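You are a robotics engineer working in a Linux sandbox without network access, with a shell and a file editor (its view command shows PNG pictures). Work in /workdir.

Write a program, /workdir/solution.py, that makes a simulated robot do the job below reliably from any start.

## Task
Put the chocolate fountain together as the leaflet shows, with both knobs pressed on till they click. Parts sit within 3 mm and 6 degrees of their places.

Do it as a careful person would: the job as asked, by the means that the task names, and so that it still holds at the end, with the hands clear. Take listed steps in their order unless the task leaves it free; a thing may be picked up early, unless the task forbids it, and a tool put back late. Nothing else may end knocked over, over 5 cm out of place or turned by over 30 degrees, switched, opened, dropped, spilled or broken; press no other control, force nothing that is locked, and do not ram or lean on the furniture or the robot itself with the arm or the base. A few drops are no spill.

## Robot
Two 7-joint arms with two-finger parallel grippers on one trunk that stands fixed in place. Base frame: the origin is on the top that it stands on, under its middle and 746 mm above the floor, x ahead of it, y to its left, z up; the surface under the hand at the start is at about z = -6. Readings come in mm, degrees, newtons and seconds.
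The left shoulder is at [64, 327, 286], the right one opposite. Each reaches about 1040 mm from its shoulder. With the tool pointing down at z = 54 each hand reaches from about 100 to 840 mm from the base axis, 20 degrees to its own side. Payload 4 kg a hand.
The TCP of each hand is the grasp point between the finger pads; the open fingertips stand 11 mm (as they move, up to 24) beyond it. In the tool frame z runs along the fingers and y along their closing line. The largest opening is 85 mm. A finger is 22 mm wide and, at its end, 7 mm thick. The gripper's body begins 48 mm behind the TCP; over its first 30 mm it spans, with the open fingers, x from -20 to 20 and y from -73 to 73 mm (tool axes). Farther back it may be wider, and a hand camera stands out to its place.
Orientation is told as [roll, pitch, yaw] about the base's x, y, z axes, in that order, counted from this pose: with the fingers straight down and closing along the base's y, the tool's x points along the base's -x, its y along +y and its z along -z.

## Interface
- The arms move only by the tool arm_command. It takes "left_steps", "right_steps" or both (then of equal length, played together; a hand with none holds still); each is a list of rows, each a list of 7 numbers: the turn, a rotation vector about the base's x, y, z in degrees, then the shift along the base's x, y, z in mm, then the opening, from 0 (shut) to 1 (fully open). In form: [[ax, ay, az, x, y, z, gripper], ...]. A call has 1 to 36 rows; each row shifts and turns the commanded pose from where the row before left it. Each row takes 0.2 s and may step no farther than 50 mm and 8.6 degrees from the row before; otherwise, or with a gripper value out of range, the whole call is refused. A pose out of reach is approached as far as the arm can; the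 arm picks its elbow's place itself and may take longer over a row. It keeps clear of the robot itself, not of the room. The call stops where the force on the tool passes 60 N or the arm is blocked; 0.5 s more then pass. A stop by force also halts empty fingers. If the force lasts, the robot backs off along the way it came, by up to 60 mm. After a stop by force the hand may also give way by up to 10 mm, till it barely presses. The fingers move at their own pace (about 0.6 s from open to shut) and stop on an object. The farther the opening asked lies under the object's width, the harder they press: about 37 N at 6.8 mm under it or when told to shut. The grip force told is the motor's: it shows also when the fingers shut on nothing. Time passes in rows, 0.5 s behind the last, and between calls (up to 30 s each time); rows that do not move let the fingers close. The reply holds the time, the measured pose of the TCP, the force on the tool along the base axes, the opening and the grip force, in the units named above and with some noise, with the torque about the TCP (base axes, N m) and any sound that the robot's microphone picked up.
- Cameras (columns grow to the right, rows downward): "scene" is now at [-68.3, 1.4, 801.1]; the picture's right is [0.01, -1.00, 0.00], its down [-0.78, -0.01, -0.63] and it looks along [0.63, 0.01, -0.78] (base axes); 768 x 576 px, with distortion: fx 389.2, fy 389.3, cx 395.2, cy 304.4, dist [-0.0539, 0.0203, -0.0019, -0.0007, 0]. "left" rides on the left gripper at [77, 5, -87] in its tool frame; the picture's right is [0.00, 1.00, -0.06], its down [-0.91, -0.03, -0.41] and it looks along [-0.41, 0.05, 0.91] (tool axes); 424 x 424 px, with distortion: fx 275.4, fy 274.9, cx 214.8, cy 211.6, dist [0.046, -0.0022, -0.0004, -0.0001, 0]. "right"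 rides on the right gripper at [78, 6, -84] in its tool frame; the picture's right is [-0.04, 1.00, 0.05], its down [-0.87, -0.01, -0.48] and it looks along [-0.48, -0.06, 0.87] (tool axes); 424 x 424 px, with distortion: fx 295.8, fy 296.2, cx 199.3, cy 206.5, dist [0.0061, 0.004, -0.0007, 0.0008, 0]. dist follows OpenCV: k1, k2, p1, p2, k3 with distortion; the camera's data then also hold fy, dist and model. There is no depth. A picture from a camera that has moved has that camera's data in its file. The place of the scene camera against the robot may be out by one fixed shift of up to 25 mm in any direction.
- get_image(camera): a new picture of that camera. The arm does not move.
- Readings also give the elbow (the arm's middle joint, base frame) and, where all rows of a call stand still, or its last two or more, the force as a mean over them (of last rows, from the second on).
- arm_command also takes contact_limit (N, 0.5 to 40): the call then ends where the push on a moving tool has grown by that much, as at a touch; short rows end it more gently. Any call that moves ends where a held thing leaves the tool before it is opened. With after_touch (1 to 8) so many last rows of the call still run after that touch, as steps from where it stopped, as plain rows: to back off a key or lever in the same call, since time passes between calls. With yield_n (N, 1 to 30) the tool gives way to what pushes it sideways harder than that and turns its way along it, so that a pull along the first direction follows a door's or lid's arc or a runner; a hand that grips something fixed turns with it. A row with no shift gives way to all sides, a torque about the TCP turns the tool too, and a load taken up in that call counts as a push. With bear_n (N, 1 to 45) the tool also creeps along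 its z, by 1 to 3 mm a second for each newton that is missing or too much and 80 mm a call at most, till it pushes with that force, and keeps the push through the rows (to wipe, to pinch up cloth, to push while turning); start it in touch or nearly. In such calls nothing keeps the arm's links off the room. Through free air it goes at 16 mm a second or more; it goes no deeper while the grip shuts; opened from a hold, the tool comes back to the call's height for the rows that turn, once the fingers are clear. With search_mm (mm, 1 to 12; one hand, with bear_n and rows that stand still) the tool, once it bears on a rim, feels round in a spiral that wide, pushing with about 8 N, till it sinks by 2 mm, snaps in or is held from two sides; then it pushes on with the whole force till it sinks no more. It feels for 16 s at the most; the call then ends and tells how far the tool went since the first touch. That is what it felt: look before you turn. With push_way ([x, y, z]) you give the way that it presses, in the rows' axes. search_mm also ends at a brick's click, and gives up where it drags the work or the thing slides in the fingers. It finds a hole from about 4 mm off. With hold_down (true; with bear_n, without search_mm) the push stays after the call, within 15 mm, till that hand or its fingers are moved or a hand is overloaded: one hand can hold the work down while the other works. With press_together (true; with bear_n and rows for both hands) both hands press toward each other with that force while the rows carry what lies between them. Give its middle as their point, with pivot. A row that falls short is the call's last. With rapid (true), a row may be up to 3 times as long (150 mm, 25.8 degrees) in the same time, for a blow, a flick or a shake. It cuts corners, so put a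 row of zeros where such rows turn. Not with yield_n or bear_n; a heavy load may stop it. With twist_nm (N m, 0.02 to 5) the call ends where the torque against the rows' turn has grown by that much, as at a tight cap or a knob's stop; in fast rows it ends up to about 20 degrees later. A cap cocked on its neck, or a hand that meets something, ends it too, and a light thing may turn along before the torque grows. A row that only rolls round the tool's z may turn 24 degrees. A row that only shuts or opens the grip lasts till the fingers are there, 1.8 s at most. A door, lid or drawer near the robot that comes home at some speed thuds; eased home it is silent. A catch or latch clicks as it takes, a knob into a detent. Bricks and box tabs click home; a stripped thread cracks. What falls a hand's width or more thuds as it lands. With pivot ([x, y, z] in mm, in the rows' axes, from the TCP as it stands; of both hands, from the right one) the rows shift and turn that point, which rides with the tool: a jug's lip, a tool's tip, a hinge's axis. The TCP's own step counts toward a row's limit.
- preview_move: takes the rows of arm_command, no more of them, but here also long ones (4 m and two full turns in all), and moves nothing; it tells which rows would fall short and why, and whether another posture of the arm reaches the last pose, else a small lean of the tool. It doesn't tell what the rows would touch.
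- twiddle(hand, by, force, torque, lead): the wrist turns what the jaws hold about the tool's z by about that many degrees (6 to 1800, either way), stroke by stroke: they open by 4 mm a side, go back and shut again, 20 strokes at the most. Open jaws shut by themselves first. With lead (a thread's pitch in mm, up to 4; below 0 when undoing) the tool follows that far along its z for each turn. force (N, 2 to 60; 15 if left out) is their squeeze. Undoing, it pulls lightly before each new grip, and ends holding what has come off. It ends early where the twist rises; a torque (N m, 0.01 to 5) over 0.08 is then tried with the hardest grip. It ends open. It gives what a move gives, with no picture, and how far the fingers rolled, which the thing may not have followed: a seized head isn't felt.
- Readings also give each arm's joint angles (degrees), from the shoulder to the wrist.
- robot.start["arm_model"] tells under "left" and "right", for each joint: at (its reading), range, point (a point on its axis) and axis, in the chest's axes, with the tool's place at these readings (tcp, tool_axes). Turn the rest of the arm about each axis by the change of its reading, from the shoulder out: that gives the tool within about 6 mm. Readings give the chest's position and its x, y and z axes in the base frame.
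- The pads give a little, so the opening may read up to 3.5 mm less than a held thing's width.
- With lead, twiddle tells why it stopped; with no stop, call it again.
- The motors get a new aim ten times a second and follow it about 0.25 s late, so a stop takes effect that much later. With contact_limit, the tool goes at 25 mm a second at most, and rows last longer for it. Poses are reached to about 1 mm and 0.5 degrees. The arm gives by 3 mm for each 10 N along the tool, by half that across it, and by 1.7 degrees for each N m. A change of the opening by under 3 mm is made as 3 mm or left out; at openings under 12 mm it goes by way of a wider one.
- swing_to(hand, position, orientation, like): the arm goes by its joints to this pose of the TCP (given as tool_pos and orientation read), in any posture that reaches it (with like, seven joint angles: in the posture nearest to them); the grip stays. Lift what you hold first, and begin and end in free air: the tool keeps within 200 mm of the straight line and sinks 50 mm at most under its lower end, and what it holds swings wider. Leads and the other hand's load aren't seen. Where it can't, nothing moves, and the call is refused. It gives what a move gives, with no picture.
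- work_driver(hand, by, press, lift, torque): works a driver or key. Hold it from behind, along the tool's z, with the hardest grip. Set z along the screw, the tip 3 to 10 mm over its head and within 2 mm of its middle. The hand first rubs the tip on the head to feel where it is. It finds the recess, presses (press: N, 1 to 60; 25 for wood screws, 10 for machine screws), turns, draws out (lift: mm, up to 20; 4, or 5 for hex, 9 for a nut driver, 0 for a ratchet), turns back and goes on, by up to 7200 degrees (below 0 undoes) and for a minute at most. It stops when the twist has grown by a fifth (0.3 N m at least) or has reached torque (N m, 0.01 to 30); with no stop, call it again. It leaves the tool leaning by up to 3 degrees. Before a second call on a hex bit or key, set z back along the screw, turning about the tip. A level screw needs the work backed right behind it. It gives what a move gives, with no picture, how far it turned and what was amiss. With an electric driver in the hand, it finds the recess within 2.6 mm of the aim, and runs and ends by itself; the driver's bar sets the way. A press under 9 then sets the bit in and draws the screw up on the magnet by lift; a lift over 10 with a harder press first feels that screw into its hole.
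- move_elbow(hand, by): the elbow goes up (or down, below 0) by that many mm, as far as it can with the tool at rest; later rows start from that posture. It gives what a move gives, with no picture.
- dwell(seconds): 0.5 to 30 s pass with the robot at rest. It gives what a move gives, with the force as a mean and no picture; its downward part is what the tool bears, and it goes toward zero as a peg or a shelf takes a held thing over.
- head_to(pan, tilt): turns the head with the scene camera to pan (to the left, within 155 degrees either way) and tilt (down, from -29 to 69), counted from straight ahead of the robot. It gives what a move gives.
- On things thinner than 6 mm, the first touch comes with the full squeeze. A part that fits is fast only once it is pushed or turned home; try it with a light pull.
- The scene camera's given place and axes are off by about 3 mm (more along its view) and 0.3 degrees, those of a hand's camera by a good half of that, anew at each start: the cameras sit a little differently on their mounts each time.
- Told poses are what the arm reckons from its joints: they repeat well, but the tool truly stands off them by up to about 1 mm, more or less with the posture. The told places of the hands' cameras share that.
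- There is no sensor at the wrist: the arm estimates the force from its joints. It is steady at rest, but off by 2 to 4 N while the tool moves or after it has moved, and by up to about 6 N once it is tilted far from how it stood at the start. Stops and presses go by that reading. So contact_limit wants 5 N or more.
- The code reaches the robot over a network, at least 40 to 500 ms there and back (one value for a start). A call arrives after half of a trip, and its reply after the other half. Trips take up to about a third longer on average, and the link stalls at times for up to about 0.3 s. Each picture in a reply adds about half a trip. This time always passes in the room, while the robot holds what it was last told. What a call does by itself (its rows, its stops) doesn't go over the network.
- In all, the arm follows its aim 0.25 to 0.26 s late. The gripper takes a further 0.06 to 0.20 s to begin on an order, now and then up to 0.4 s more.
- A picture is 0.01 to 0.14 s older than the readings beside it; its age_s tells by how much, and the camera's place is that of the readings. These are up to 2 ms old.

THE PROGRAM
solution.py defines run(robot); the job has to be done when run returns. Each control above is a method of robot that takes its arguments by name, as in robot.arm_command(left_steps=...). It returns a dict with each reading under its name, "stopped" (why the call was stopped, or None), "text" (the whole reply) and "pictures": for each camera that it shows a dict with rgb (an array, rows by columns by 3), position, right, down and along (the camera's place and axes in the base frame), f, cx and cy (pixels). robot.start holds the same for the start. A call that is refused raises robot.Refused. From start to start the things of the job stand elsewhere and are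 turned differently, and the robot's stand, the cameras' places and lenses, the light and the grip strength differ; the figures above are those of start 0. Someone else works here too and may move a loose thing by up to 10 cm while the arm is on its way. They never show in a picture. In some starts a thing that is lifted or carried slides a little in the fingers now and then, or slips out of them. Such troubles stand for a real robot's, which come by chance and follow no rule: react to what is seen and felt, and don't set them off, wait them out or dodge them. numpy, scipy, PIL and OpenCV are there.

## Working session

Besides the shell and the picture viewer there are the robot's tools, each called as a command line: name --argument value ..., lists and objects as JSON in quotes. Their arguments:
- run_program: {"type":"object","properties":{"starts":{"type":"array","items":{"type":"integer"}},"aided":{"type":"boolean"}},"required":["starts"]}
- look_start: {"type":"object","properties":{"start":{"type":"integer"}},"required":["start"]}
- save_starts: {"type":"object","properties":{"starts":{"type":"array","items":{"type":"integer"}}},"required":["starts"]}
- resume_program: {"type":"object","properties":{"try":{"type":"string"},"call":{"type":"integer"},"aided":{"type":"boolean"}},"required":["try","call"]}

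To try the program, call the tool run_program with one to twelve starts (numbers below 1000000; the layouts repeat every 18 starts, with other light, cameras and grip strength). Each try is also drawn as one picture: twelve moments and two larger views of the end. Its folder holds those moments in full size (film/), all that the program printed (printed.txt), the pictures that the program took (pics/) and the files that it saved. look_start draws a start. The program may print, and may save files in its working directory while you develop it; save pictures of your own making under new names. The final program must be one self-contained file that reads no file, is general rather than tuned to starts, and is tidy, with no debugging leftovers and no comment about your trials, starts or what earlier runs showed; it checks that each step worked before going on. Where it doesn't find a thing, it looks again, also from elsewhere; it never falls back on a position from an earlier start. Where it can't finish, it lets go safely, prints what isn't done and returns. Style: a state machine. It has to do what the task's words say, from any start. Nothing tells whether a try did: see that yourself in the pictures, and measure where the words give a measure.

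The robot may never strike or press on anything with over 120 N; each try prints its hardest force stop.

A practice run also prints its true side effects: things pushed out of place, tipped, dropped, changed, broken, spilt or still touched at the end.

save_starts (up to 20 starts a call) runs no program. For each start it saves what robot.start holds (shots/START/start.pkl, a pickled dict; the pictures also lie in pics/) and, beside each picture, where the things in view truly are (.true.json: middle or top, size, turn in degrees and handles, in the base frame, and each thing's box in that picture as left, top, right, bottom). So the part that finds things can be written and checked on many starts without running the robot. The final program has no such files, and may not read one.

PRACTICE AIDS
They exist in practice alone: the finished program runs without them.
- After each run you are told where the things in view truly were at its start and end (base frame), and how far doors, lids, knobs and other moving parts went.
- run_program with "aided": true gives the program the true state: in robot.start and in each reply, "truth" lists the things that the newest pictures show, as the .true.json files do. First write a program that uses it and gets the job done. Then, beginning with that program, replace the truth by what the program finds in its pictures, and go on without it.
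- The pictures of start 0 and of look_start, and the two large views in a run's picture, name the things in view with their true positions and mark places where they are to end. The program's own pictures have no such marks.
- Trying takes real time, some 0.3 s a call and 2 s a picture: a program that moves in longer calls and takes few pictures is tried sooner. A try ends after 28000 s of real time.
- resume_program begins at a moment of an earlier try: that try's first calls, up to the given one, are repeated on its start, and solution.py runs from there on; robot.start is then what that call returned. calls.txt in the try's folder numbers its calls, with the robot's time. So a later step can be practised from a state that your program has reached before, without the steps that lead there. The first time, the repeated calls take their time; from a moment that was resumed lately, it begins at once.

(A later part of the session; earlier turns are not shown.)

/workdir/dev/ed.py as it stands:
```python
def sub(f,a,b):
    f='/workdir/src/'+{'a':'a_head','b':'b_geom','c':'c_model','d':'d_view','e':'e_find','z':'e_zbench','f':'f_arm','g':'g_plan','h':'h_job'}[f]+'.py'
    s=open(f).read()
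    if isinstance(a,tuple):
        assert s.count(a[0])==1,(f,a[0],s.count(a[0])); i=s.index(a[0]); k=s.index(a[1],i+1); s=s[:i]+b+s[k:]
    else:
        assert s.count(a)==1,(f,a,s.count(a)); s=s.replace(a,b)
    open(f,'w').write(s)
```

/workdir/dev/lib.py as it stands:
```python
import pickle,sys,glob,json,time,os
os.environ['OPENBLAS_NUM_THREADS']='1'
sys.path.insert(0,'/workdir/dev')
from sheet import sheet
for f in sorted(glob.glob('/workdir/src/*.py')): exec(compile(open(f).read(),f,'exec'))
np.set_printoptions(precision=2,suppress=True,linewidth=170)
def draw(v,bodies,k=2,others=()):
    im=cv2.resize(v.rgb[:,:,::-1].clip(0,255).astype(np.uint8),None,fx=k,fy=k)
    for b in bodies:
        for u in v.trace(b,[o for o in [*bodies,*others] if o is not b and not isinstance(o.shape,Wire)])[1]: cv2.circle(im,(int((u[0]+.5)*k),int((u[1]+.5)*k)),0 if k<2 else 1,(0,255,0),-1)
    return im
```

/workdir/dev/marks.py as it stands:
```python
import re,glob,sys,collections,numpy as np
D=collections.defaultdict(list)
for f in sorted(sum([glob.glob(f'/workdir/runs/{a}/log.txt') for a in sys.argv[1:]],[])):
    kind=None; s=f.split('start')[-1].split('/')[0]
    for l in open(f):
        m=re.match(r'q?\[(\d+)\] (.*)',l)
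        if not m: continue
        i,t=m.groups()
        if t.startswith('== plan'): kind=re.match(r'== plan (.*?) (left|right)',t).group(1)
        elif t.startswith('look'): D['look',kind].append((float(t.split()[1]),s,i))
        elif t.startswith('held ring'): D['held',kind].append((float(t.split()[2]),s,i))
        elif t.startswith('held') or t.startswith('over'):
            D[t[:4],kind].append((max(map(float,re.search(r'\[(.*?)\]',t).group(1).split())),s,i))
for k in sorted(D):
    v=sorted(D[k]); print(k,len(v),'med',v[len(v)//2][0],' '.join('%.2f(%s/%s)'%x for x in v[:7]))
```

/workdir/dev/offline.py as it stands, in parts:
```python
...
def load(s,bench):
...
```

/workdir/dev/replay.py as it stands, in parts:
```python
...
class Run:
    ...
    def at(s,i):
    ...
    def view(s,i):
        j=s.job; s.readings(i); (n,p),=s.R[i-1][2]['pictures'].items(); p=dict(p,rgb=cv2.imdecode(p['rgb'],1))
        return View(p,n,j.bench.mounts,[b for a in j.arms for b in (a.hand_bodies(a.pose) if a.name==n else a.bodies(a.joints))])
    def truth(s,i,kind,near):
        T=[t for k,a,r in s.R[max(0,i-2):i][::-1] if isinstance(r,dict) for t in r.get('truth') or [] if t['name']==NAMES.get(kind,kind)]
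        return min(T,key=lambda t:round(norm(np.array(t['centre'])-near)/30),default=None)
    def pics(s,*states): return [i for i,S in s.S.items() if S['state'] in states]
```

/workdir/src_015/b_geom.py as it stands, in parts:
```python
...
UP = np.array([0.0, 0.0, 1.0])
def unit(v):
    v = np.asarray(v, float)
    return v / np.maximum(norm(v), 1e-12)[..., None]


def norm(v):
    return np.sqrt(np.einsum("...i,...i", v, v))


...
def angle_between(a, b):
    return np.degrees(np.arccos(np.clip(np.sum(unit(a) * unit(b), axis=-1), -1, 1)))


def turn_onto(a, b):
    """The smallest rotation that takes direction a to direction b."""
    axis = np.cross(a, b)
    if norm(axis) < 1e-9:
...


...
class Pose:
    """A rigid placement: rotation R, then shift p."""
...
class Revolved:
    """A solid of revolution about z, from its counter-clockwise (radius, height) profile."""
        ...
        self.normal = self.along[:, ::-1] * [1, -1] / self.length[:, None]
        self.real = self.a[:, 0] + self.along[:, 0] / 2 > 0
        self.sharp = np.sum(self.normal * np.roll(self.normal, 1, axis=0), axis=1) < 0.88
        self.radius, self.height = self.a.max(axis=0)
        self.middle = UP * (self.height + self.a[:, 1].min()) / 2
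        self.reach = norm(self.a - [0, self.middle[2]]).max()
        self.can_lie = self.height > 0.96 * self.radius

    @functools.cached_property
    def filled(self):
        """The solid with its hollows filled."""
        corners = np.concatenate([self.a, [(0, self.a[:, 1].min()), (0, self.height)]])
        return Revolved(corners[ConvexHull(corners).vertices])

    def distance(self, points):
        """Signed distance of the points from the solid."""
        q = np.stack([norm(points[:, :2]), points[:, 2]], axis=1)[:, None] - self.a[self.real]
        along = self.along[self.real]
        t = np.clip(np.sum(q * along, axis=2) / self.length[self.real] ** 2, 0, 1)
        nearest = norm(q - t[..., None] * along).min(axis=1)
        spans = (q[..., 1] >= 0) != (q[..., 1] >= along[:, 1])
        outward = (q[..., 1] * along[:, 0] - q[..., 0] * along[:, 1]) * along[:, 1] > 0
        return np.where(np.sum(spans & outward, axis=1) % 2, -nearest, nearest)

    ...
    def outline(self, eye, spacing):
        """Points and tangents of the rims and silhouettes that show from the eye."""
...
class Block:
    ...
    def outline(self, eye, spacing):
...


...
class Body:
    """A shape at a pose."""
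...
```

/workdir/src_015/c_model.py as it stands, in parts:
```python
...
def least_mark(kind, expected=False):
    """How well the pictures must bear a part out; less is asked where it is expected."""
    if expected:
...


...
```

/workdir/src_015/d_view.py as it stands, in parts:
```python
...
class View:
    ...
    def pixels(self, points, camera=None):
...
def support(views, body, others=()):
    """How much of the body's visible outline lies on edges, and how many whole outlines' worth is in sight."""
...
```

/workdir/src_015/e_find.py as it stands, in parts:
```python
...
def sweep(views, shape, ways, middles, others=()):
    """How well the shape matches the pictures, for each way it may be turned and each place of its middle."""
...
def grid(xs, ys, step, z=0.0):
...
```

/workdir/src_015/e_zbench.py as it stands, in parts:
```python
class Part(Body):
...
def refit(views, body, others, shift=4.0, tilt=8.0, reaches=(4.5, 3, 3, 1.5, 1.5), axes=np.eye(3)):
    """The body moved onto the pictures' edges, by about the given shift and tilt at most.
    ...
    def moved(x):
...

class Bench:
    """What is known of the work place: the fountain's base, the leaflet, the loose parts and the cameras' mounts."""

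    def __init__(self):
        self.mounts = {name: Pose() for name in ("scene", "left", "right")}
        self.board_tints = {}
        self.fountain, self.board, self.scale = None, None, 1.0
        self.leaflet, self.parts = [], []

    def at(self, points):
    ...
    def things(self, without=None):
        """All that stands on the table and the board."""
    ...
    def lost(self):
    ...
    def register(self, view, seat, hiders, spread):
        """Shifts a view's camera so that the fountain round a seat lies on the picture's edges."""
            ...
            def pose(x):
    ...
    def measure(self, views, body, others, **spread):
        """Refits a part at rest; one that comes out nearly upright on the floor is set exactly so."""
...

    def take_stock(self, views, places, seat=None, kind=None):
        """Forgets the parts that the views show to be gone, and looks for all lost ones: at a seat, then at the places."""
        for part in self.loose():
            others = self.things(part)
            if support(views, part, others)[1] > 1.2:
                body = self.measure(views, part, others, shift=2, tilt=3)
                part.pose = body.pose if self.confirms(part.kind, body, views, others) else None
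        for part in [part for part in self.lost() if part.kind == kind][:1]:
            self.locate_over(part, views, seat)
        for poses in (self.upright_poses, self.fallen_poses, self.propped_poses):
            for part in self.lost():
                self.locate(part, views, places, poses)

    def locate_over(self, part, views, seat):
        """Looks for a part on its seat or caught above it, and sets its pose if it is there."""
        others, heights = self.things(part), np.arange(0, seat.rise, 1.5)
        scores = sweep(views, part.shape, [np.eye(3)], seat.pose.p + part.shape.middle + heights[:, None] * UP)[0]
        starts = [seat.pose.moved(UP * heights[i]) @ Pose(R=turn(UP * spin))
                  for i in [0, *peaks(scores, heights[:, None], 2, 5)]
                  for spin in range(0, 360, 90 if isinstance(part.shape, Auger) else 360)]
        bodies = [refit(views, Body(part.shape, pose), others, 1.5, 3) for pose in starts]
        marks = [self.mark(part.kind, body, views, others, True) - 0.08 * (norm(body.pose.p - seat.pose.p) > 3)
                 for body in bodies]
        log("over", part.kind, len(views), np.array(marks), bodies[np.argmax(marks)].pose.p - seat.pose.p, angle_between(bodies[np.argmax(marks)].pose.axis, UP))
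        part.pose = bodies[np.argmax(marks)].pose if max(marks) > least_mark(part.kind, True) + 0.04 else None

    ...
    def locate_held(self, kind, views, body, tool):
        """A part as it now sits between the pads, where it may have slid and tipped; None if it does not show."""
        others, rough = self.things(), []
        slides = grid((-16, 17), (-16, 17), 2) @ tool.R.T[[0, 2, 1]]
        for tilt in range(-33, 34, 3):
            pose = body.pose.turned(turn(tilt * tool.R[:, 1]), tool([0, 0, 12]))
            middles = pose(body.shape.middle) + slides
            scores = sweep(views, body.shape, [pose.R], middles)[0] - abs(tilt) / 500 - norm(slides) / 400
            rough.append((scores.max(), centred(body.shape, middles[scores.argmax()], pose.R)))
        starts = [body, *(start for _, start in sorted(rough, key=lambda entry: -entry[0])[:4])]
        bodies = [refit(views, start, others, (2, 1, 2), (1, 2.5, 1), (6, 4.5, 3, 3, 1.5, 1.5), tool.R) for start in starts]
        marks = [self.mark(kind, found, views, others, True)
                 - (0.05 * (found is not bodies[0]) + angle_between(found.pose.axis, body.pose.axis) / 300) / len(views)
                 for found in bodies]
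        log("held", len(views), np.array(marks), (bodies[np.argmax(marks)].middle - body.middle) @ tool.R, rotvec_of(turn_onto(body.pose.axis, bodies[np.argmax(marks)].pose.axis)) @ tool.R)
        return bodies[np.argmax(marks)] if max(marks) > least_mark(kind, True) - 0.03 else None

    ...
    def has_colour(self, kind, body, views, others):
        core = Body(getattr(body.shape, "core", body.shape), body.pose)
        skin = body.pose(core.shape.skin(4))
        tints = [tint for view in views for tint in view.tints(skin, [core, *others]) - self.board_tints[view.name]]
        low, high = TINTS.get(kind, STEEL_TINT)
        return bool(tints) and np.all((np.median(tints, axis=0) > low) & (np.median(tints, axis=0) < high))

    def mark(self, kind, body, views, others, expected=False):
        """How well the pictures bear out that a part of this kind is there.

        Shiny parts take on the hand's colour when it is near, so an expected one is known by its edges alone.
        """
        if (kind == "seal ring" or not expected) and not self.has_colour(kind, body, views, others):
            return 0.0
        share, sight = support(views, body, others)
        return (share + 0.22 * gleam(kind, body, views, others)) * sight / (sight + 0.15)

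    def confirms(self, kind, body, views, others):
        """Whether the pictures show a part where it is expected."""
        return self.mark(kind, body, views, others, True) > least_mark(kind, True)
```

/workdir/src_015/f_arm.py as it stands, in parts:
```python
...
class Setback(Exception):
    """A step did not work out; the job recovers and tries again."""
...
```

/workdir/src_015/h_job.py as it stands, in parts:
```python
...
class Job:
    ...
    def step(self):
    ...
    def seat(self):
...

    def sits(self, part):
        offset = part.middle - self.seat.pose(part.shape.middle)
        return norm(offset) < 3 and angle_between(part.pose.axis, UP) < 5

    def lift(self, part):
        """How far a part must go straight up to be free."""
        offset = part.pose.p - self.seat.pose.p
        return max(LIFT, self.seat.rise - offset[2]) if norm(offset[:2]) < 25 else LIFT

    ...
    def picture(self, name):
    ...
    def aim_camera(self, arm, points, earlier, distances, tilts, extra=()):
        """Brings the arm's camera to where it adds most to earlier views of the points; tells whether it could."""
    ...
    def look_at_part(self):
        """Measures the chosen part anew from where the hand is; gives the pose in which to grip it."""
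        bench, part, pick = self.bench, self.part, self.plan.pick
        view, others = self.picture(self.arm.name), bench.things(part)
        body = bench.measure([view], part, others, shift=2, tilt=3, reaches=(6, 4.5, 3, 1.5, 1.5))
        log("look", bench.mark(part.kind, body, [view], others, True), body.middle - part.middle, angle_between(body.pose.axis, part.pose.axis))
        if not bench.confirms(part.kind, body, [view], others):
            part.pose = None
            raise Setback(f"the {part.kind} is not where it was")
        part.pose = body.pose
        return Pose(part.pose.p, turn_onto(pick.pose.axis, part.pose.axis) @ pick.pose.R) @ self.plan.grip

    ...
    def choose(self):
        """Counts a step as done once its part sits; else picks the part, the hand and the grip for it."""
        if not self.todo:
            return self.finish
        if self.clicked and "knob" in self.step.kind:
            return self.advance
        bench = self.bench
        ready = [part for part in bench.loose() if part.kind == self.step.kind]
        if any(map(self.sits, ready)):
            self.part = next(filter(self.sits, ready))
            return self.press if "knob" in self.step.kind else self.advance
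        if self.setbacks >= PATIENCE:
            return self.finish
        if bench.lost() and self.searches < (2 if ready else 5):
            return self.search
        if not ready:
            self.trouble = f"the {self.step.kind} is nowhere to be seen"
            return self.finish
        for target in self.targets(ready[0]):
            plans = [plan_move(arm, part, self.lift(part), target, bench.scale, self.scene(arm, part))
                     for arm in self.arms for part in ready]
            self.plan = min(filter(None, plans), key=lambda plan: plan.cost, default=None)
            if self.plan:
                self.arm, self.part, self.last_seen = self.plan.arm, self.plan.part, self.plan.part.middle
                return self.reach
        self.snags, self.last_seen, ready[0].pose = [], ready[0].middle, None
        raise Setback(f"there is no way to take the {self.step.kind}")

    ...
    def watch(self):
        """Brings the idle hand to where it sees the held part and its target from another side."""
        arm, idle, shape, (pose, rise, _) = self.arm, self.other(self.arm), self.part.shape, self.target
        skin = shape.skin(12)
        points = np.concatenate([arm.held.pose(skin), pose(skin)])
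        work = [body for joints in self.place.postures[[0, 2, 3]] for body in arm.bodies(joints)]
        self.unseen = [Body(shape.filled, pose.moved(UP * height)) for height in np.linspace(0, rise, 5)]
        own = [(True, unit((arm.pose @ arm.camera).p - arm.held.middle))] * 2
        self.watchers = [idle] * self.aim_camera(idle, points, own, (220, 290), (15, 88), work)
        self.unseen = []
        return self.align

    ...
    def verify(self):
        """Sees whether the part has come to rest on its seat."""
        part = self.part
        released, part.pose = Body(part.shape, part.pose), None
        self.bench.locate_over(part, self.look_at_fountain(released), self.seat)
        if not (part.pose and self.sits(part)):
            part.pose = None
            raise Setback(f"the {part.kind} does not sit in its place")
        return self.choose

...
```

```bash
cd /workdir; python3 dev/marks.py '015*' | cut -c1-200; grep -v '^q' runs/015_start58/log.txt | grep -A7 'plan crown' | cut -c1-150; cat > /tmp/t1.py <<'E'
exec(open('/workdir/dev/replay.py').read())
r=Run('015_start58')
ims=[]
for i in [i for i in r.pics('grasp') if 370<i<405]:
    j=r.at(i); v=r.view(i)
    t=r.truth(i,'crown',j.part.middle); print(i,j.part.middle,t and t['centre'])
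    ims+=[draw(v,[j.part],1)]
cv2.imwrite('/workdir/pics/a.png',np.hstack(ims[:4]))
E
python3 /tmp/t1.py
```

```text
('held', 'auger') 24 med 0.37 0.29(59/101) 0.29(66/167) 0.30(59/104) 0.31(66/159) 0.32(66/163) 0.35(68/161) 0.35(69/102)
('held', 'crown') 20 med 0.53 0.46(68/404) 0.47(68/408) 0.48(60/367) 0.49(58/410) 0.49(60/371) 0.50(66/413) 0.52(66/409)
('held', 'heat knob') 20 med 0.46 0.37(69/381) 0.37(69/384) 0.37(71/399) 0.41(71/403) 0.42(66/443) 0.43(66/440) 0.45(60/396)
('held', 'large tier') 20 med 0.56 0.48(66/230) 0.48(68/232) 0.49(59/168) 0.51(68/236) 0.52(72/187) 0.53(66/234) 0.53(67/176)
('held', 'medium tier') 20 med 0.47 0.35(59/245) 0.38(58/264) 0.38(67/248) 0.39(72/257) 0.41(66/302) 0.43(69/248) 0.44(67/252)
('held', 'motor knob') 20 med 0.46 0.40(66/480) 0.41(68/477) 0.42(58/476) 0.42(60/430) 0.42(68/481) 0.43(58/473) 0.43(66/477)
('held', 'seal ring') 21 med 1.0 0.00(68/69) 1.00(58/67) 1.00(58/71) 1.00(59/66) 1.00(59/70) 1.00(60/70) 1.00(60/74)
('held', 'small tier') 20 med 0.58 0.51(59/333) 0.52(59/329) 0.54(58/357) 0.54(58/361) 0.54(72/330) 0.56(67/341) 0.56(68/377)
('held', 'tube') 89 med 0.49 0.33(72/231) 0.39(69/217) 0.40(67/222) 0.41(59/214) 0.42(59/284) 0.42(66/203) 0.43(58/318)
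('look', 'auger') 33 med 0.42 0.32(68/143) 0.34(68/145) 0.35(68/140) 0.36(71/91) 0.37(71/96) 0.39(66/144) 0.39(67/82)
('look', 'crown') 31 med 0.62 0.27(58/378) 0.52(69/346) 0.53(67/364) 0.55(71/354) 0.56(59/355) 0.57(60/357) 0.58(68/396)
('look', 'heat knob') 30 med 0.6 0.46(68/428) 0.47(71/389) 0.49(69/374) 0.51(59/387) 0.52(72/393) 0.55(58/433) 0.55(59/385)
('look', 'large tier') 30 med 0.66 0.53(66/221) 0.56(59/160) 0.56(69/166) 0.57(66/219) 0.60(67/165) 0.60(69/164) 0.62(59/158)
('look', 'medium tier') 30 med 0.55 0.42(69/239) 0.44(66/294) 0.45(69/237) 0.49(58/251) 0.49(67/240) 0.50(58/253) 0.50(66/292)
('look', 'motor knob') 32 med 0.58 0.07(70/446) 0.45(66/471) 0.48(68/469) 0.51(68/467) 0.52(60/424) 0.53(72/443) 0.54(58/467)
('look', 'seal ring') 33 med 0.72 0.50(68/58) 0.55(68/97) 0.60(69/56) 0.61(60/57) 0.61(68/56) 0.63(68/95) 0.65(68/92)
('look', 'small tier') 32 med 0.65 0.04(67/307) 0.54(59/317) 0.57(68/365) 0.59(68/363) 0.59(69/311) 0.60(68/360) 0.61(66/366)
('look', 'tube') 91 med 0.58 0.06(58/282) 0.49(60/284) 0.50(68/249) 0.50(69/272) 0.51(68/325) 0.51(71/130) 0.52(59/119)
('over', 'auger') 13 med 0.39 0.07(66/124) 0.08(66/142) 0.23(58/113) 0.35(59/113) 0.38(58/133) 0.39(60/120) 0.39(68/171)
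('over', 'crown') 11 med 0.56 0.13(58/395) 0.53(59/377) 0.53(60/381) 0.54(58/424) 0.54(68/418) 0.56(66/423) 0.59(69/365)
('over', 'heat knob') 10 med 0.6 0.47(68/449) 0.52(69/393) 0.56(66/452) 0.58(59/405) 0.60(60/408) 0.60(71/413) 0.61(58/451)
('over', 'large tier') 10 med 0.65 0.59(68/246) 0.60(59/182) 0.62(60/198) 0.64(67/190) 0.65(58/201) 0.65(71/199) 0.66(69/189)
('over', 'medium tier') 10 med 0.52 0.47(70/276) 0.48(67/262) 0.50(68/315) 0.51(58/278) 0.51(60/274) 0.52(59/259) 0.52(71/274)
('over', 'motor knob') 11 med 0.62 0.27(70/460) 0.58(60/442) 0.58(66/489) 0.60(70/486) 0.61(71/452) 0.62(58/485) 0.62(68/491)
('over', 'seal ring') 12 med 0.72 0.00(68/89) 0.31(68/122) 0.67(60/87) 0.67(67/73) 0.69(59/83) 0.71(58/84) 0.72(66/91)
('over', 'small tier') 11 med 0.6 0.13(67/324) 0.53(68/387) 0.54(60/346) 0.59(72/344) 0.60(59/343) 0.60(71/347) 0.61(58/371)
('over', 'tube') 31 med 0.49 0.15(58/298) 0.41(66/213) 0.41(68/214) 0.43(71/162) 0.45(58/170) 0.45(68/282) 0.46(68/355)
[371] == plan crown right [ 473. -351.   22.] tilt 15 az 230 cost 0.23 2.18 cpu 0.34 clock 832.90
[378] look 0.27 [ 0.91 -0.3  -0.  ] 0.00
[378] SETBACK in grasp the crown is not where it was
[395] over crown 4 [0.13 0.13 0.03] [-0.57  0.18 -0.69] 0.23
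[395] SEARCH [590.04 -23.81   9.07] 99.32 cpu 1.93 lost []
[395] == plan crown right [ 477. -353.   22.] tilt 15 az 120 cost 0.23 2.17 cpu 0.35 clock 896.10
[397] look 0.63 [-2.04  0.04  0.  ] 0.00
[400] look 0.59 [-0.   -0.13  0.  ] 0.00
[402] look 0.60 [-0.15  0.21  0.  ] 0.00
[404] grasp 53.63 51.40 48.1
[405] carry [590.04 -23.81 236.51] 0.33
[410] held 2 [0.49 0.47 0.47 0.47 0.46] [0.01 0.04 0.37] [ 0.02 -0.48  0.01]
[414] held 2 [0.53 0.5  0.5  0.5  0.51] [-0.06 -0.32 -0.62] [-0.   -0.15  0.  ]
378 [ 473.29 -350.99   22.28] [476.0, -352.0, 22.0]
397 [ 477.29 -352.93   22.28] [476.0, -352.0, 22.0]
400 [ 475.25 -352.88   22.28] [476.0, -352.0, 22.0]
402 [ 475.25 -353.02   22.28] [476.0, -352.0, 22.0]
```

View /workdir/pics/a.png

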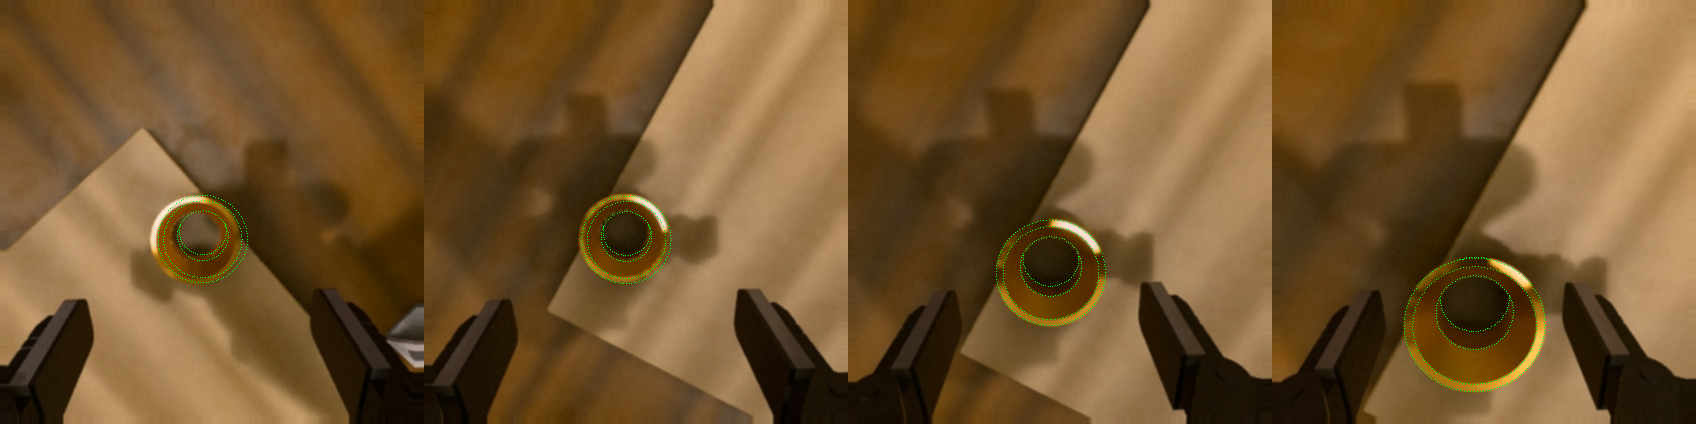

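```bash
cd /workdir; cat > /tmp/e.py <<'E'
exec(open('/workdir/dev/ed.py').read())
sub('z','''class Bench:
    """What is known''','''def nearby(views, body, reach):
    """The body moved sideways, within some reach, to where it best matches the pictures."""
    shifts = grid((-reach, reach + 1), (-reach, reach + 1), 1)
    scores = sweep(views, body.shape, [body.pose.R], body.middle + shifts)[0] - norm(shifts) / 400
    return Body(body.shape, body.pose.moved(shifts[scores.argmax()]))


class Bench:
    """What is known''')
sub('z','''    def take_stock(self''','''    def relocate(self, part, views):
        """Measures a loose part anew where it was; its pose is lost if it does not show there."""
        others = self.things(part)
        bodies = [self.measure(views, start, others, shift=2, tilt=3, reaches=(6, 4.5, 3, 1.5, 1.5))
                  for start in (part, nearby(views, part, 6))]
        marks = [self.mark(part.kind, body, views, others, True) - 0.05 * (body is not bodies[0]) for body in bodies]
        log("look", max(marks), bodies[np.argmax(marks)].middle - part.middle, angle_between(bodies[np.argmax(marks)].pose.axis, part.pose.axis), np.array(marks), quiet=len(views) > 1)
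        part.pose = bodies[np.argmax(marks)].pose if max(marks) > least_mark(part.kind, True) else None

    def take_stock(self''')
sub('z',('''            others = self.things(part)
            if support(views, part, others)[1] > 1.2:''','        for part in [part for part in self.lost()'),'''            if support(views, part, self.things(part))[1] > 1.2:
                self.relocate(part, views)
''')
sub('z',('''
    def confirms(self''','''True) > least_mark(kind, True)
'''),'')
sub('z','''(sight + 0.15)
True) > least_mark(kind, True)
''','''(sight + 0.15)
''')
sub('z','''        bodies = [refit(views, Body(part.shape, pose), others, 1.5, 3) for pose in starts]
        marks = [self.mark(part.kind, body, views, others, True) - 0.08 * (norm(body.pose.p - seat.pose.p) > 3)
                 for body in bodies]
''','''        starts.append(nearby(views, Body(part.shape, seat.pose), 3).pose)
        bodies = [refit(views, Body(part.shape, pose), others, 1.5, 3) for pose in starts]
        marks = [self.mark(part.kind, body, views, others, True) - 0.08 * (not sits(body, seat)) for body in bodies]
''')
sub('z','''def nearby(views''','''def sits(body, seat):
    """Whether a body is in its place on a seat."""
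    offset = body.middle - seat.pose(body.shape.middle)
    return norm(offset[:2]) < 3 and abs(offset[2]) < 2.5 and angle_between(body.pose.axis, UP) < 5


def nearby(views''')
sub('z','''        marks = [self.mark(kind, found, views, others, True)
                 - (0.05 * (found is not bodies[0]) + angle_between(found.pose.axis, body.pose.axis) / 300) / len(views)
                 for found in bodies]
''','''        doubts = [0.05 * (found is not bodies[0]) + angle_between(found.pose.axis, body.pose.axis) / 300
                  + norm(found.middle - body.middle) / 200 for found in bodies]
        marks = [self.mark(kind, found, views, others, True) - doubt / len(views) for found, doubt in zip(bodies, doubts)]
''')
sub('h',('    def sits(self, part):','    def lift(self'),'')
sub('h','''        if any(map(self.sits, ready)):
            self.part = next(filter(self.sits, ready))
            return self.press if "knob" in self.step.kind else self.advance
''','''        for part in ready:
            if sits(part, self.seat):
                self.part = part
                return self.press if "knob" in part.kind else self.advance
''')
sub('h','self.sits(part)','sits(part, self.seat)')
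sub('h',('        bench, part, pick = self.bench, self.part, self.plan.pick','        return Pose(part.pose.p, turn_onto(pick'),'''        part, pick = self.part, self.plan.pick
        self.bench.relocate(part, [self.picture(self.arm.name)])
        if not part.pose:
            raise Setback(f"the {part.kind} is not where it was")
''')
sub('h','''        self.watchers = [idle] * self.aim_camera(idle, points, own, (220, 290), (15, 88), work)
''','''        if any(self.aim_camera(idle, points, own, distances, (15, 88), work) for distances in ((220, 290), (290, 400))):
            self.watchers = [idle]
''')
E
python3 /tmp/e.py; tail -12 src/e_zbench.py; cat > /tmp/t3.py <<'E'
exec(open('/workdir/dev/replay.py').read())
from multiprocessing import Pool
OUT=[]
def log(*a,quiet=False): OUT.append(a)
def one(name):
    r=Run(name); out=[]
    for i in r.pics('grasp'):
        j=r.at(i); v=r.view(i); OUT.clear(); k=j.part.kind; m0=j.part.middle
        j.bench.relocate(j.part,[v]); a=[o for o in OUT if o[0]=='look'][0]
        if a[4][1]>a[4][0] or a[1]<0.33:
            t=r.truth(i,k,m0); out.append(f'{name[9:]} {i} look {k} {a[4]} {a[2]} true {t and np.array(t["centre"])-m0}')
    P_=r.pics('verify')
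    for i in P_:
        if i+1 in P_: continue
        j=r.at(i); vs=[r.view(n) for n in (i-1,i) if n in P_]; part=j.part; vs[0].shift=j.shift
        for view, spread in zip(vs, [(0.5, 0.5, 0.3), (1.5, 1.5, 1)]): j.bench.register(view, j.seat.pose.p, [Body(part.shape,j.seat.pose)], spread)
        OUT.clear(); j.bench.locate_over(part,vs,j.seat); a=[o for o in OUT if o[0]=='over'][0]
        if a[3][-1]>a[3][:-1].max()+.01 or a[3].max()<.38 or abs(a[4][2])>1.2 or norm(a[4])>1.8: out.append(f'{name[9:]} {i} over {part.kind} {a[3][:-1].max():.2f} {a[3][-1]:.2f} {a[4]} {a[5]:.1f} {bool(part.pose and sits(part,j.seat))}')
    return out
with Pool(2) as p:
    for o in p.map(one,[os.path.basename(d) for d in sorted(glob.glob('/workdir/runs/015*'))]):
        for l in o: print(l)
E
time python3 /tmp/t3.py
```

```text
    def mark(self, kind, body, views, others, expected=False):
        """How well the pictures bear out that a part of this kind is there.

        Shiny parts take on the hand's colour when it is near, so an expected one is known by its edges alone.
        """
        if (kind == "seal ring" or not expected) and not self.has_colour(kind, body, views, others):
            return 0.0
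        share, sight = support(views, body, others)
        return (share + 0.22 * gleam(kind, body, views, others)) * sight / (sight + 0.15)


58 282 look tube [0.06 0.02] [-0.53  0.04 -0.  ] true [ 50.36 -36.95   0.14]
58 378 look crown [0.27 0.6 ] [ 3.73 -2.43 -0.  ] true [ 2.71 -1.01 -0.28]
58 84 over seal ring 0.71 0.71 [1.71 1.49 0.26] 0.6 True
58 113 over auger 0.31 0.20 [ 1.26 -4.89 -0.22] 2.5 True
58 485 over motor knob 0.62 0.61 [0.56 0.48 1.51] 1.3 True
59 83 over seal ring 0.69 0.69 [1.28 1.72 0.33] 0.7 True
59 113 over auger 0.36 0.23 [ 0.05 -0.05 -0.15] 0.1 True
60 87 over seal ring 0.67 0.67 [-1.8  -0.79  0.48] 1.2 True
66 144 look auger [0.41 0.42] [-1.32  1.46 -0.83] true [-5.91  5.72  1.  ]
66 91 over seal ring 0.72 0.72 [-1.35 -1.35  0.34] 0.8 True
66 124 over auger 0.15 0.12 [-1.56  5.04  0.13] 3.1 False
67 307 look small tier [ 0.04 -0.01] [-0.74  0.69  0.  ] true [-88.44   7.06  -0.76]
67 73 over seal ring 0.67 0.68 [0.3  2.14 0.23] 0.6 True
68 143 look auger [0.32 0.27] [ 0.4   0.24 -0.  ] true [0.19 0.69 1.68]
68 122 over seal ring 0.31 0.00 [0.81 2.15 5.93] 2.1 False
69 85 over seal ring 0.72 0.72 [1.76 1.   0.16] 0.8 True
70 446 look motor knob [0.07 0.02] [-0.71 -0.88  0.  ] true [73.49  2.2  -0.47]
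70 88 over seal ring 0.74 0.74 [-1.93  0.84  0.4 ] 1.2 True
70 486 over motor knob 0.60 0.60 [-1.17  1.48  0.07] 4.5 True
71 84 over seal ring 0.72 0.72 [-1.77  0.65  0.66] 0.8 True
71 237 over tube 0.47 0.50 [ 0.31  0.01 -0.32] 1.0 True
72 311 over tube 0.59 0.59 [-0.8  -2.31 -0.4 ] 1.5 True
real	0m40.433s
user	1m7.033s
sys	0m0.577s
```

```bash
cd /workdir; cat > /tmp/t4.py <<'E'
exec(open('/workdir/dev/replay.py').read())
for d in sorted(glob.glob('/workdir/runs/015*')):
    name=os.path.basename(d); r=Run(name); s=name[9:]
    last=None
    for i in sorted(r.pics('align','verify')):
        j=r.at(i)
        if j.part.kind!='seal ring': break
        if list(r.R[i-1][2]['pictures'])[0]!=j.arm.name: continue
        t=r.truth(i,'seal ring',j.seat.pose.p)
        if not t: continue
        R=j.arm.pose.R; x=unit(R[:,0]*[1,1,0]); y=np.cross(UP,x)
        o=np.array(t['centre'])-j.seat.pose(j.part.shape.middle); c=j.arm.pose.p-j.seat.pose.p
        s+=f' | {i} {r.S[i]["state"][0]} ring({o@x:.1f},{o@y:.1f},{o[2]:.1f})'+(f' tcp({c@x:.1f},{c@y:.1f})' if r.S[i]["state"]=='align' else '')
    print(s,'tilt',round(angle_between(R[:,2],-UP)))
r=Run('015_start68'); j=r.at(122); vs=[r.view(121),r.view(122)]; vs[0].shift=j.shift; part=j.part
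for view, spread in zip(vs, [(0.5, 0.5, 0.3), (1.5, 1.5, 1)]): j.bench.register(view, j.seat.pose.p, [Body(part.shape,j.seat.pose)], spread)
b0=nearby(vs,Body(part.shape,j.seat.pose),3); b=refit(vs,b0,j.bench.things(part),1.5,3); print(b0.pose.p-j.seat.pose.p,b.pose.p-j.seat.pose.p)
ims=[]
for v in vs:
    u=(v.pixels(b.middle)*5).astype(int); im=draw(v,[b],5,j.bench.things(part)); ims.append(cv2.getRectSubPix(im,(600,600),(float(u[0]),float(u[1]))))
cv2.imwrite('/workdir/pics/a.png',np.hstack(ims))
E
python3 /tmp/t4.py
```

```text
58 | 66 a ring(1.5,-0.0,48.1) tcp(0.1,0.1) | 70 a ring(2.2,0.7,22.1) tcp(0.6,0.2) | 83 v ring(0.7,2.0,0.1) tilt 0
59 | 65 a ring(1.3,0.2,44.2) tcp(0.4,0.5) | 69 a ring(0.4,-0.3,20.2) tcp(0.3,0.1) | 82 v ring(0.3,2.0,0.2) tilt 0
60 | 69 a ring(1.2,0.3,43.9) tcp(0.0,0.1) | 73 a ring(-0.1,-0.3,20.9) tcp(-1.1,-0.6) | 86 v ring(0.2,-2.5,0.9) tilt 0
66 | 73 a ring(-0.1,-0.3,43.7) tcp(0.1,0.3) | 77 a ring(0.5,-1.0,20.7) tcp(0.9,-1.0) | 90 v ring(0.4,-2.5,0.7) tilt 0
67 | 55 a ring(-0.4,-1.0,43.9) tcp(0.0,-0.3) | 59 a ring(0.6,-0.6,19.9) tcp(1.1,-0.3) | 72 v ring(-1.1,0.9,-0.1) tilt 0
68 | 68 a ring(-23.6,-278.8,-57.2) tcp(-2.5,0.0) | 104 a ring(-0.1,0.8,46.8) tcp(-2.4,0.3) | 108 a ring(0.4,1.7,22.8) tcp(-1.9,1.2) | 121 v ring(-1.4,2.7,1.8) tilt 30
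69 | 67 a ring(-0.1,-1.0,46.7) tcp(-0.3,-0.1) | 71 a ring(0.4,-0.2,22.7) tcp(0.8,-0.1) | 84 v ring(0.0,1.2,1.7) tilt 0
70 | 70 a ring(-0.0,0.8,44.0) tcp(-0.3,-0.1) | 74 a ring(1.3,0.2,20.0) tcp(1.3,-0.6) | 87 v ring(-0.3,-1.4,0.0) tilt 0
71 | 66 a ring(0.6,-0.5,44.1) tcp(0.2,-0.1) | 70 a ring(1.4,0.7,20.1) tcp(0.5,0.5) | 83 v ring(0.1,2.5,0.1) tilt 0
72 | 75 a ring(1.7,0.2,45.0) tcp(-0.7,0.2) | 79 a ring(-0.2,0.9,20.0) tcp(-3.5,-0.0) | 92 v ring(0.8,0.5,0.0) tilt 20
[1. 1. 0.] [1.05 1.92 1.32]
```

View /workdir/pics/a.png

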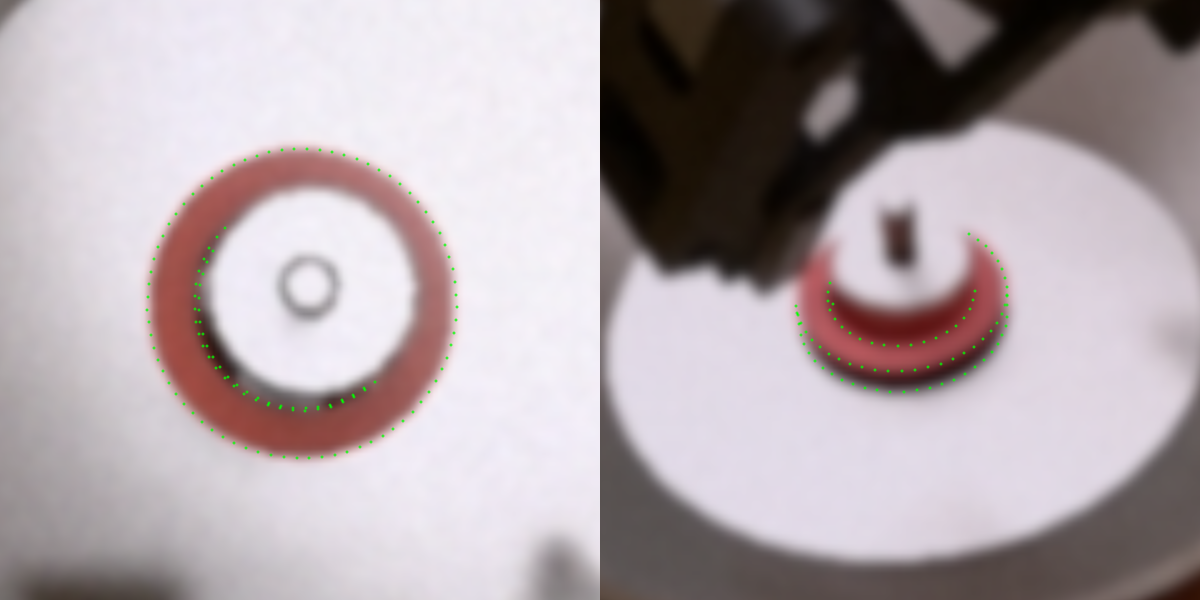

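```bash
cd /workdir; cat > /tmp/e.py <<'E'
exec(open('/workdir/dev/ed.py').read())
sub('z','''        core = Body(getattr(body.shape, "core", body.shape), body.pose)
''','''        core = Body(getattr(body.shape, "core", body.shape).slim, body.pose)
''')
sub('b','''    def distance(self, points):
        """Signed distance of the points from the solid."""''','''    @functools.cached_property
    def slim(self):
        """The solid made so much thinner that it lies inside its own outline."""
        return Revolved(self.a * [0.95, 1])

    def distance(self, points):
        """Signed distance of the points from the solid."""''')
E
python3 /tmp/e.py; ls runs/015_start72 runs/015_start72/film | head -40; cat > /tmp/t5.py <<'E'
import pickle,glob,numpy as np,sys
for d in sorted(glob.glob('/workdir/runs/'+sys.argv[1])):
    st,R=pickle.load(open(d+'/rec.pkl','rb'))
    T={}
    for k,a,r in R:
        if isinstance(r,dict):
            for t in r.get('truth') or []:
                T[(t['name'],round(t['centre'][2]/50) if 'tube' in t['name'] else 0)]=t
    if d.endswith('72'): print([t for k,t in T.items() if 'base' in k[0] or 'crown' in k[0]])
E
python3 /tmp/t5.py '015*'
```

```text
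runs/015_start72:
calls.txt
film
film.png
log.txt
pics
printed.txt
rec.pkl
snap.pkl
solution.py

runs/015_start72/film:
00_0s.png
01_40s.png
02_72s.png
03_111s.png
04_184s.png
05_264s.png
06_336s.png
07_469s.png
08_641s.png
09_834s.png
10_925s.png
11_1061s.png
[{'name': 'fountain crown', 'centre': [513.0, 4.0, 244.0], 'size': [53.0, 53.0, 26.0], 'yaw': 10.0, 'tilt': 0, 'foot_top_z': [230.0, 257.0]}, {'name': 'chocolate fountain base', 'centre': [509.0, 41.0, 52.0], 'size': [274.0, 196.0, 90.0], 'yaw': 96.0, 'tilt': 0, 'foot_top_z': [7.0, 97.0]}]
```

```bash
cd /workdir; cat > dev/final.py <<'E'
import pickle,glob,numpy as np,sys
for d in sorted(glob.glob('/workdir/runs/'+sys.argv[1])):
    st,R=pickle.load(open(d+'/rec.pkl','rb')); S=pickle.load(open(d+'/snap.pkl','rb')); S=S[max(S)]; p,Rm=S['fountain']; s=S['scale']
    want={'seal ring':(0,0,63.25),'auger':(0,0,155),'tube1':(0,0,98),'large':(0,0,102),'tube2':(0,0,152),'medium':(0,0,156),'tube3':(0,0,206),'small':(0,0,210),'crown':(0,0,242.3),'heat':(-29.7,140,50),'motor':(29.7,140,50)}
    T={}
    for k,a,r in R:
        if isinstance(r,dict):
            for t in r.get('truth') or []:
                for n,w in want.items():
                    o=np.array(t['centre'])-p-Rm@np.array(w)*s
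                    if n.rstrip('123') in t['name'] and np.linalg.norm(o)<12: T[n]=(o,t.get('tilt',0))
    print(d[-7:],' '.join(f"{n[:3]}{n[-1] if 'tube' in n else ''}:{np.hypot(*T[n][0][:2]):.1f}/{T[n][0][2]:.0f}/{T[n][1]:.0f}" if n in T else n+':-' for n in want))
E
python3 dev/final.py '01[35]*'
```

```text
start55 sea:3.7/1/0 aug:1.5/0/0 tub1:1.1/-0/0 lar:0.5/-0/0 tub2:0.5/0/0 med:1.5/0/0 tub3:0.5/-0/0 sma:0.5/-0/0 cro:0.5/1/0 hea:1.6/-1/0 mot:1.2/-1/0
start56 sea:1.2/1/0 aug:1.1/1/0 tub1:2.1/1/0 lar:1.1/1/0 tub2:2.4/1/0 med:1.7/1/0 tub3:1.1/1/0 sma:1.1/1/0 cro:1.1/2/0 hea:0.2/0/0 mot:1.3/0/0
start57 sea:1.8/0/0 aug:0.5/-0/0 tub1:1.1/0/0 lar:0.5/0/0 tub2:0.5/-0/0 med:0.5/-0/0 tub3:0.5/0/0 sma:1.1/0/0 cro:0.5/1/0 hea:0.7/-1/0 mot:1.3/-1/0
start58 sea:4.1/-0/0 aug:2.5/-0/0 tub1:3.4/-1/0 lar:3.9/-1/0 tub2:3.9/-0/0 medium:- tube3:- small:- crown:- heat:- motor:-
start59 sea:2.1/0/0 aug:0.4/0/0 tub1:0.9/-0/0 lar:0.4/0/0 tub2:0.4/-0/0 med:1.4/0/0 tub3:0.4/-0/0 sma:1.4/0/0 cro:0.7/0/0 hea:0.8/-1/0 mot:0.1/-1/0
start60 sea:1.5/0/0 aug:0.2/-0/0 tub1:0.8/-0/0 lar:1.3/0/0 tub2:0.8/-0/0 med:1.2/-0/0 tub3:1.1/0/0 sma:0.2/-0/0 cro:0.2/1/0 heat:- motor:-
start61 sea:2.1/-0/0 aug:1.5/0/0 tub1:0.6/-0/0 lar:0.6/0/0 tub2:0.6/0/0 med:0.6/0/0 tub3:1.5/0/0 sma:0.6/1/0 cro:1.5/1/0 hea:0.8/-0/0 mot:1.4/-0/0
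start62 sea:1.1/0/0 aug:1.2/0/0 tub1:0.2/0/0 lar:0.9/0/0 tub2:0.9/0/0 med:1.9/0/0 tub3:0.9/0/0 sma:0.9/0/0 cro:0.9/0/0 hea:0.6/-1/0 motor:-
start63 sea:2.4/0/0 aug:0.2/-0/0 tub1:0.9/0/0 lar:0.2/0/0 tub2:0.2/-0/0 med:1.1/0/0 tub3:1.4/-0/0 sma:1.4/-0/0 cro:1.4/0/0 hea:0.5/-1/0 mot:0.4/-1/0
start64 sea:2.4/0/0 aug:0.6/0/0 tub1:0.4/0/0 lar:0.4/0/0 tub2:0.4/0/0 med:0.9/0/0 tub3:0.4/1/0 sma:0.9/1/0 cro:0.9/1/0 hea:0.4/0/0 mot:0.5/0/0
start65 sea:2.8/0/0 aug:0.8/1/0 tub1:1.1/-0/0 lar:1.1/-0/0 tub2:0.2/0/0 med:0.8/1/0 tub3:0.2/0/0 sma:1.1/1/0 cro:0.2/1/0 hea:0.6/-1/0 mot:0.5/-1/0
start66 sea:2.6/0/0 aug:1.1/-0/0 tub1:1.2/-1/0 lar:1.1/-0/0 tub2:1.1/-0/0 med:1.1/-0/0 tube3:- small:- crown:- heat:- motor:-
start58 sea:2.1/0/0 aug:1.0/-0/0 tub1:1.5/-0/0 lar:1.5/-0/0 tub2:1.5/-0/0 med:1.0/-0/0 tub3:1.0/0/0 sma:1.0/0/0 cro:1.0/0/0 hea:0.8/-1/0 mot:0.8/-1/0
start59 sea:2.0/0/0 aug:0.6/0/0 tub1:0.5/-0/0 lar:0.6/0/0 tub2:0.6/-0/0 med:0.5/0/0 tub3:0.6/-0/0 sma:0.5/0/0 cro:1.3/0/0 hea:0.7/-1/0 mot:0.1/-1/0
start60 sea:1.7/1/0 aug:0.3/1/0 tub1:0.7/1/0 lar:0.3/1/0 tub2:0.7/0/0 med:0.7/1/0 tub3:0.7/1/0 sma:0.3/0/0 cro:0.3/1/0 hea:0.4/0/0 mot:0.5/0/0
start66 sea:2.9/1/0 aug:0.3/0/0 tub1:0.8/-0/0 lar:0.8/0/0 tub2:0.3/0/0 med:0.8/0/0 tub3:0.8/0/0 sma:0.8/0/0 cro:0.8/1/0 hea:0.2/-1/0 mot:1.0/-1/0
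start67 sea:2.1/-0/0 aug:1.0/-1/0 tub1:1.0/-1/0 lar:1.0/-0/0 tub2:1.0/-1/0 med:1.0/-1/0 tub3:1.0/-0/0 sma:1.0/-1/0 cro:0.8/-0/0 hea:0.9/-1/0 mot:1.3/-1/0
start68 sea:1.5/2/0 aug:0.8/1/0 tub1:1.7/1/0 lar:1.7/2/0 tub2:0.8/2/0 med:0.8/1/0 tub3:0.8/1/0 sma:0.8/1/0 cro:0.8/1/0 hea:1.1/0/0 mot:1.2/0/0
start69 sea:1.9/2/0 aug:0.6/2/0 tub1:0.4/1/0 lar:0.4/1/0 tub2:1.0/2/0 med:0.4/2/0 tub3:1.0/1/0 sma:0.6/1/0 cro:0.4/2/0 hea:0.5/1/0 mot:0.2/1/0
start70 sea:2.5/0/0 aug:0.8/1/0 tub1:0.4/-0/0 lar:0.8/-0/0 tub2:1.1/0/0 med:0.8/1/0 tub3:1.1/0/0 sma:1.1/0/0 cro:1.1/0/0 hea:0.4/-1/0 mot:1.1/-1/0
start71 sea:2.1/0/0 aug:0.7/0/0 tub1:0.7/1/0 lar:0.7/-0/0 tub2:0.8/-0/0 med:0.8/0/0 tub3:0.7/0/0 sma:0.7/1/0 cro:0.7/0/0 hea:1.2/-1/0 mot:1.3/-1/0
start72 sea:2.8/0/0 aug:0.6/-0/0 tub1:0.6/0/0 lar:0.6/0/0 tub2:0.6/-0/0 med:0.9/-0/0 tub3:0.6/0/0 sma:0.9/0/0 cro:0.6/1/0 hea:1.0/-0/0 mot:1.0/-0/0
```

```bash
cd /workdir; python3 /tmp/t3.py | grep ring
```

```text
58 84 over seal ring 0.71 0.71 [1.71 1.49 0.26] 0.6 True
59 83 over seal ring 0.69 0.69 [1.28 1.72 0.33] 0.7 True
60 87 over seal ring 0.67 0.67 [-1.8  -0.79  0.48] 1.2 True
66 91 over seal ring 0.72 0.72 [-1.35 -1.35  0.34] 0.8 True
67 73 over seal ring 0.67 0.68 [0.3  2.14 0.23] 0.6 True
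68 122 over seal ring 0.69 0.69 [1.05 1.92 1.32] 1.2 True
69 85 over seal ring 0.72 0.72 [1.76 1.   0.16] 0.8 True
70 88 over seal ring 0.74 0.74 [-1.93  0.84  0.4 ] 1.2 True
71 84 over seal ring 0.72 0.72 [-1.77  0.65  0.66] 0.8 True
```

```bash
cd /workdir; cat > /tmp/t6.py <<'E'
import pickle,glob,numpy as np,sys
for d in sorted(glob.glob('/workdir/runs/'+sys.argv[1])):
    st,R=pickle.load(open(d+'/rec.pkl','rb')); SS=pickle.load(open(d+'/snap.pkl','rb')); S=SS[max(SS)]; p,Rm=S['fountain']; s=S['scale']
    last=None; out=''; cen=[]
    for i,(k,a,r) in enumerate(R):
        if isinstance(r,dict):
            for t in r.get('truth') or []:
                o=np.array(t['centre'])-p
                if np.hypot(*o[:2])<5 and t['name']!='seal ring' and SS.get(i+1,{}).get('state')=='verify': cen.append(o[:2])
                if t['name']=='seal ring' and np.hypot(*o[:2])<8 and o[2]<70*s:
                    key=(tuple(t['centre']),tuple(t['size']))
                    if key!=last: out+=f" | {i+1} s{11-SS[i+1]['todo']}{SS[i+1]['state'][0]} ({o[0]:.1f},{o[1]:.1f}) {'x'.join(str(int(x)) for x in t['size'])}" if i+1 in SS else ' ?'
                    last=key
    print(d[-2:],round(46*s,1),np.mean(cen,axis=0).round(1),out)
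E
python3 /tmp/t6.py '01[35]*' | cut -c1-260
```

```text
Traceback (most recent call last):
  File "/tmp/t6.py", line 11, in <module>
    key=(tuple(t['centre']),tuple(t['size']))
                                  ~^^^^^^^^
KeyError: 'size'
```

```bash
cd /workdir; sed -i "s/t\['size'\]/t.get('size',[])/g" /tmp/t6.py; python3 /tmp/t6.py '01[35]*' | cut -c1-260; python3 - <<'E'
import pickle
st,R=pickle.load(open('/workdir/runs/015_start72/rec.pkl','rb'))
print([t for t in st['truth'] if 'ring' in t['name']]); print([t for t in R[91][2]['truth'] if 'ring' in t['name']])
E
```

```text
55 44.7 [-0.9 -0.1]  ? ? ? ? ? ? ?
56 45.6 [ 1.2 -0.5]  ? ? ? ? | 157 s2v (-1.0,0.6)  | 158 s2v (-1.0,1.6)  ? ? ?
57 43.9 [0.2 0.1]  ? ? ? ? ? ?
58 45.7 [-1.8 -2.4]  ? ? ? ? ? ? ? ?
59 42.6 [0.2 0.1]  ? ? ? ? ? ?
60 42.8 [0.3 0.3]  ? ? ? ? ? ? ? ? ?
61 44.9 [0.7 0.4]  ? ?
62 44.2 [ 0.4 -0.1]  ? ? ? ? ? ? ?
63 45.3 [ 0.1 -0.1]  ? ? ? ?
64 44.1 [ 0.  -0.2]  ? ? ? | 645 s10a (1.8,1.6) 
65 43.5 [ 0.2 -0.5]  ? ? ? ? | 517 s10g (2.8,-1.0)  | 531 s10a (2.8,-0.0) 
66 43.4 [-0.1 -0.9]  ? ? ? ? ?
58 45.7 [ 0.9 -0.6]  ? ? ? ?
59 42.6 [0.2 0.3]  ? ? ? ?
60 42.8 [0.1 0.2]  ? ? ? ? ? ? ? ? ? | 311 s6v (-2.3,-1.0)  | 312 s6v (-1.3,-1.0)  ? | 316 s7g (-1.3,-1.0)  ? | 319 s7g (-1.3,-1.0)  | 321 s7g (-2.3,-1.0)  ? ? ? ? | 331 s7a (-1.3,-1.0)  | 332 s7a (-2.3,-1.0)  | 335 s7a (-1.3,-1.0)  | 336 s7a (-2.3,-1.0)  ? ? 
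66 43.3 [ 0.3 -0.2]  ? ? ? ?
67 43.0 [-0.6 -0.5]  ? ? ? ? ?
68 44.0 [0.6 0.3]  ? ? ? ? ?
69 45.7 [-0.9 -0.2]  ? ? ?
70 42.8 [ 0.6 -0. ]  ? ? ? ? ?
71 43.1 [-0.2 -0.4]  ? ? ? ? ? ?
72 44.8 [ 0.4 -0.1]  ? ? ? ?
[{'name': 'seal ring', 'centre': [382.0, 368.0, 11.0], 'corners': [[373.0, 387.0, 8.0], [362.0, 363.0, 8.0], [389.0, 347.0, 8.0], [402.0, 376.0, 8.0]], 'top_z': 14.0}]
[{'name': 'seal ring', 'centre': [513.0, 5.0, 69.0], 'corners': [[512.0, 26.0, 72.0], [492.0, 2.0, 66.0], [518.0, -15.0, 72.0], [534.0, 5.0, 66.0]], 'top_z': 72.0}]
```

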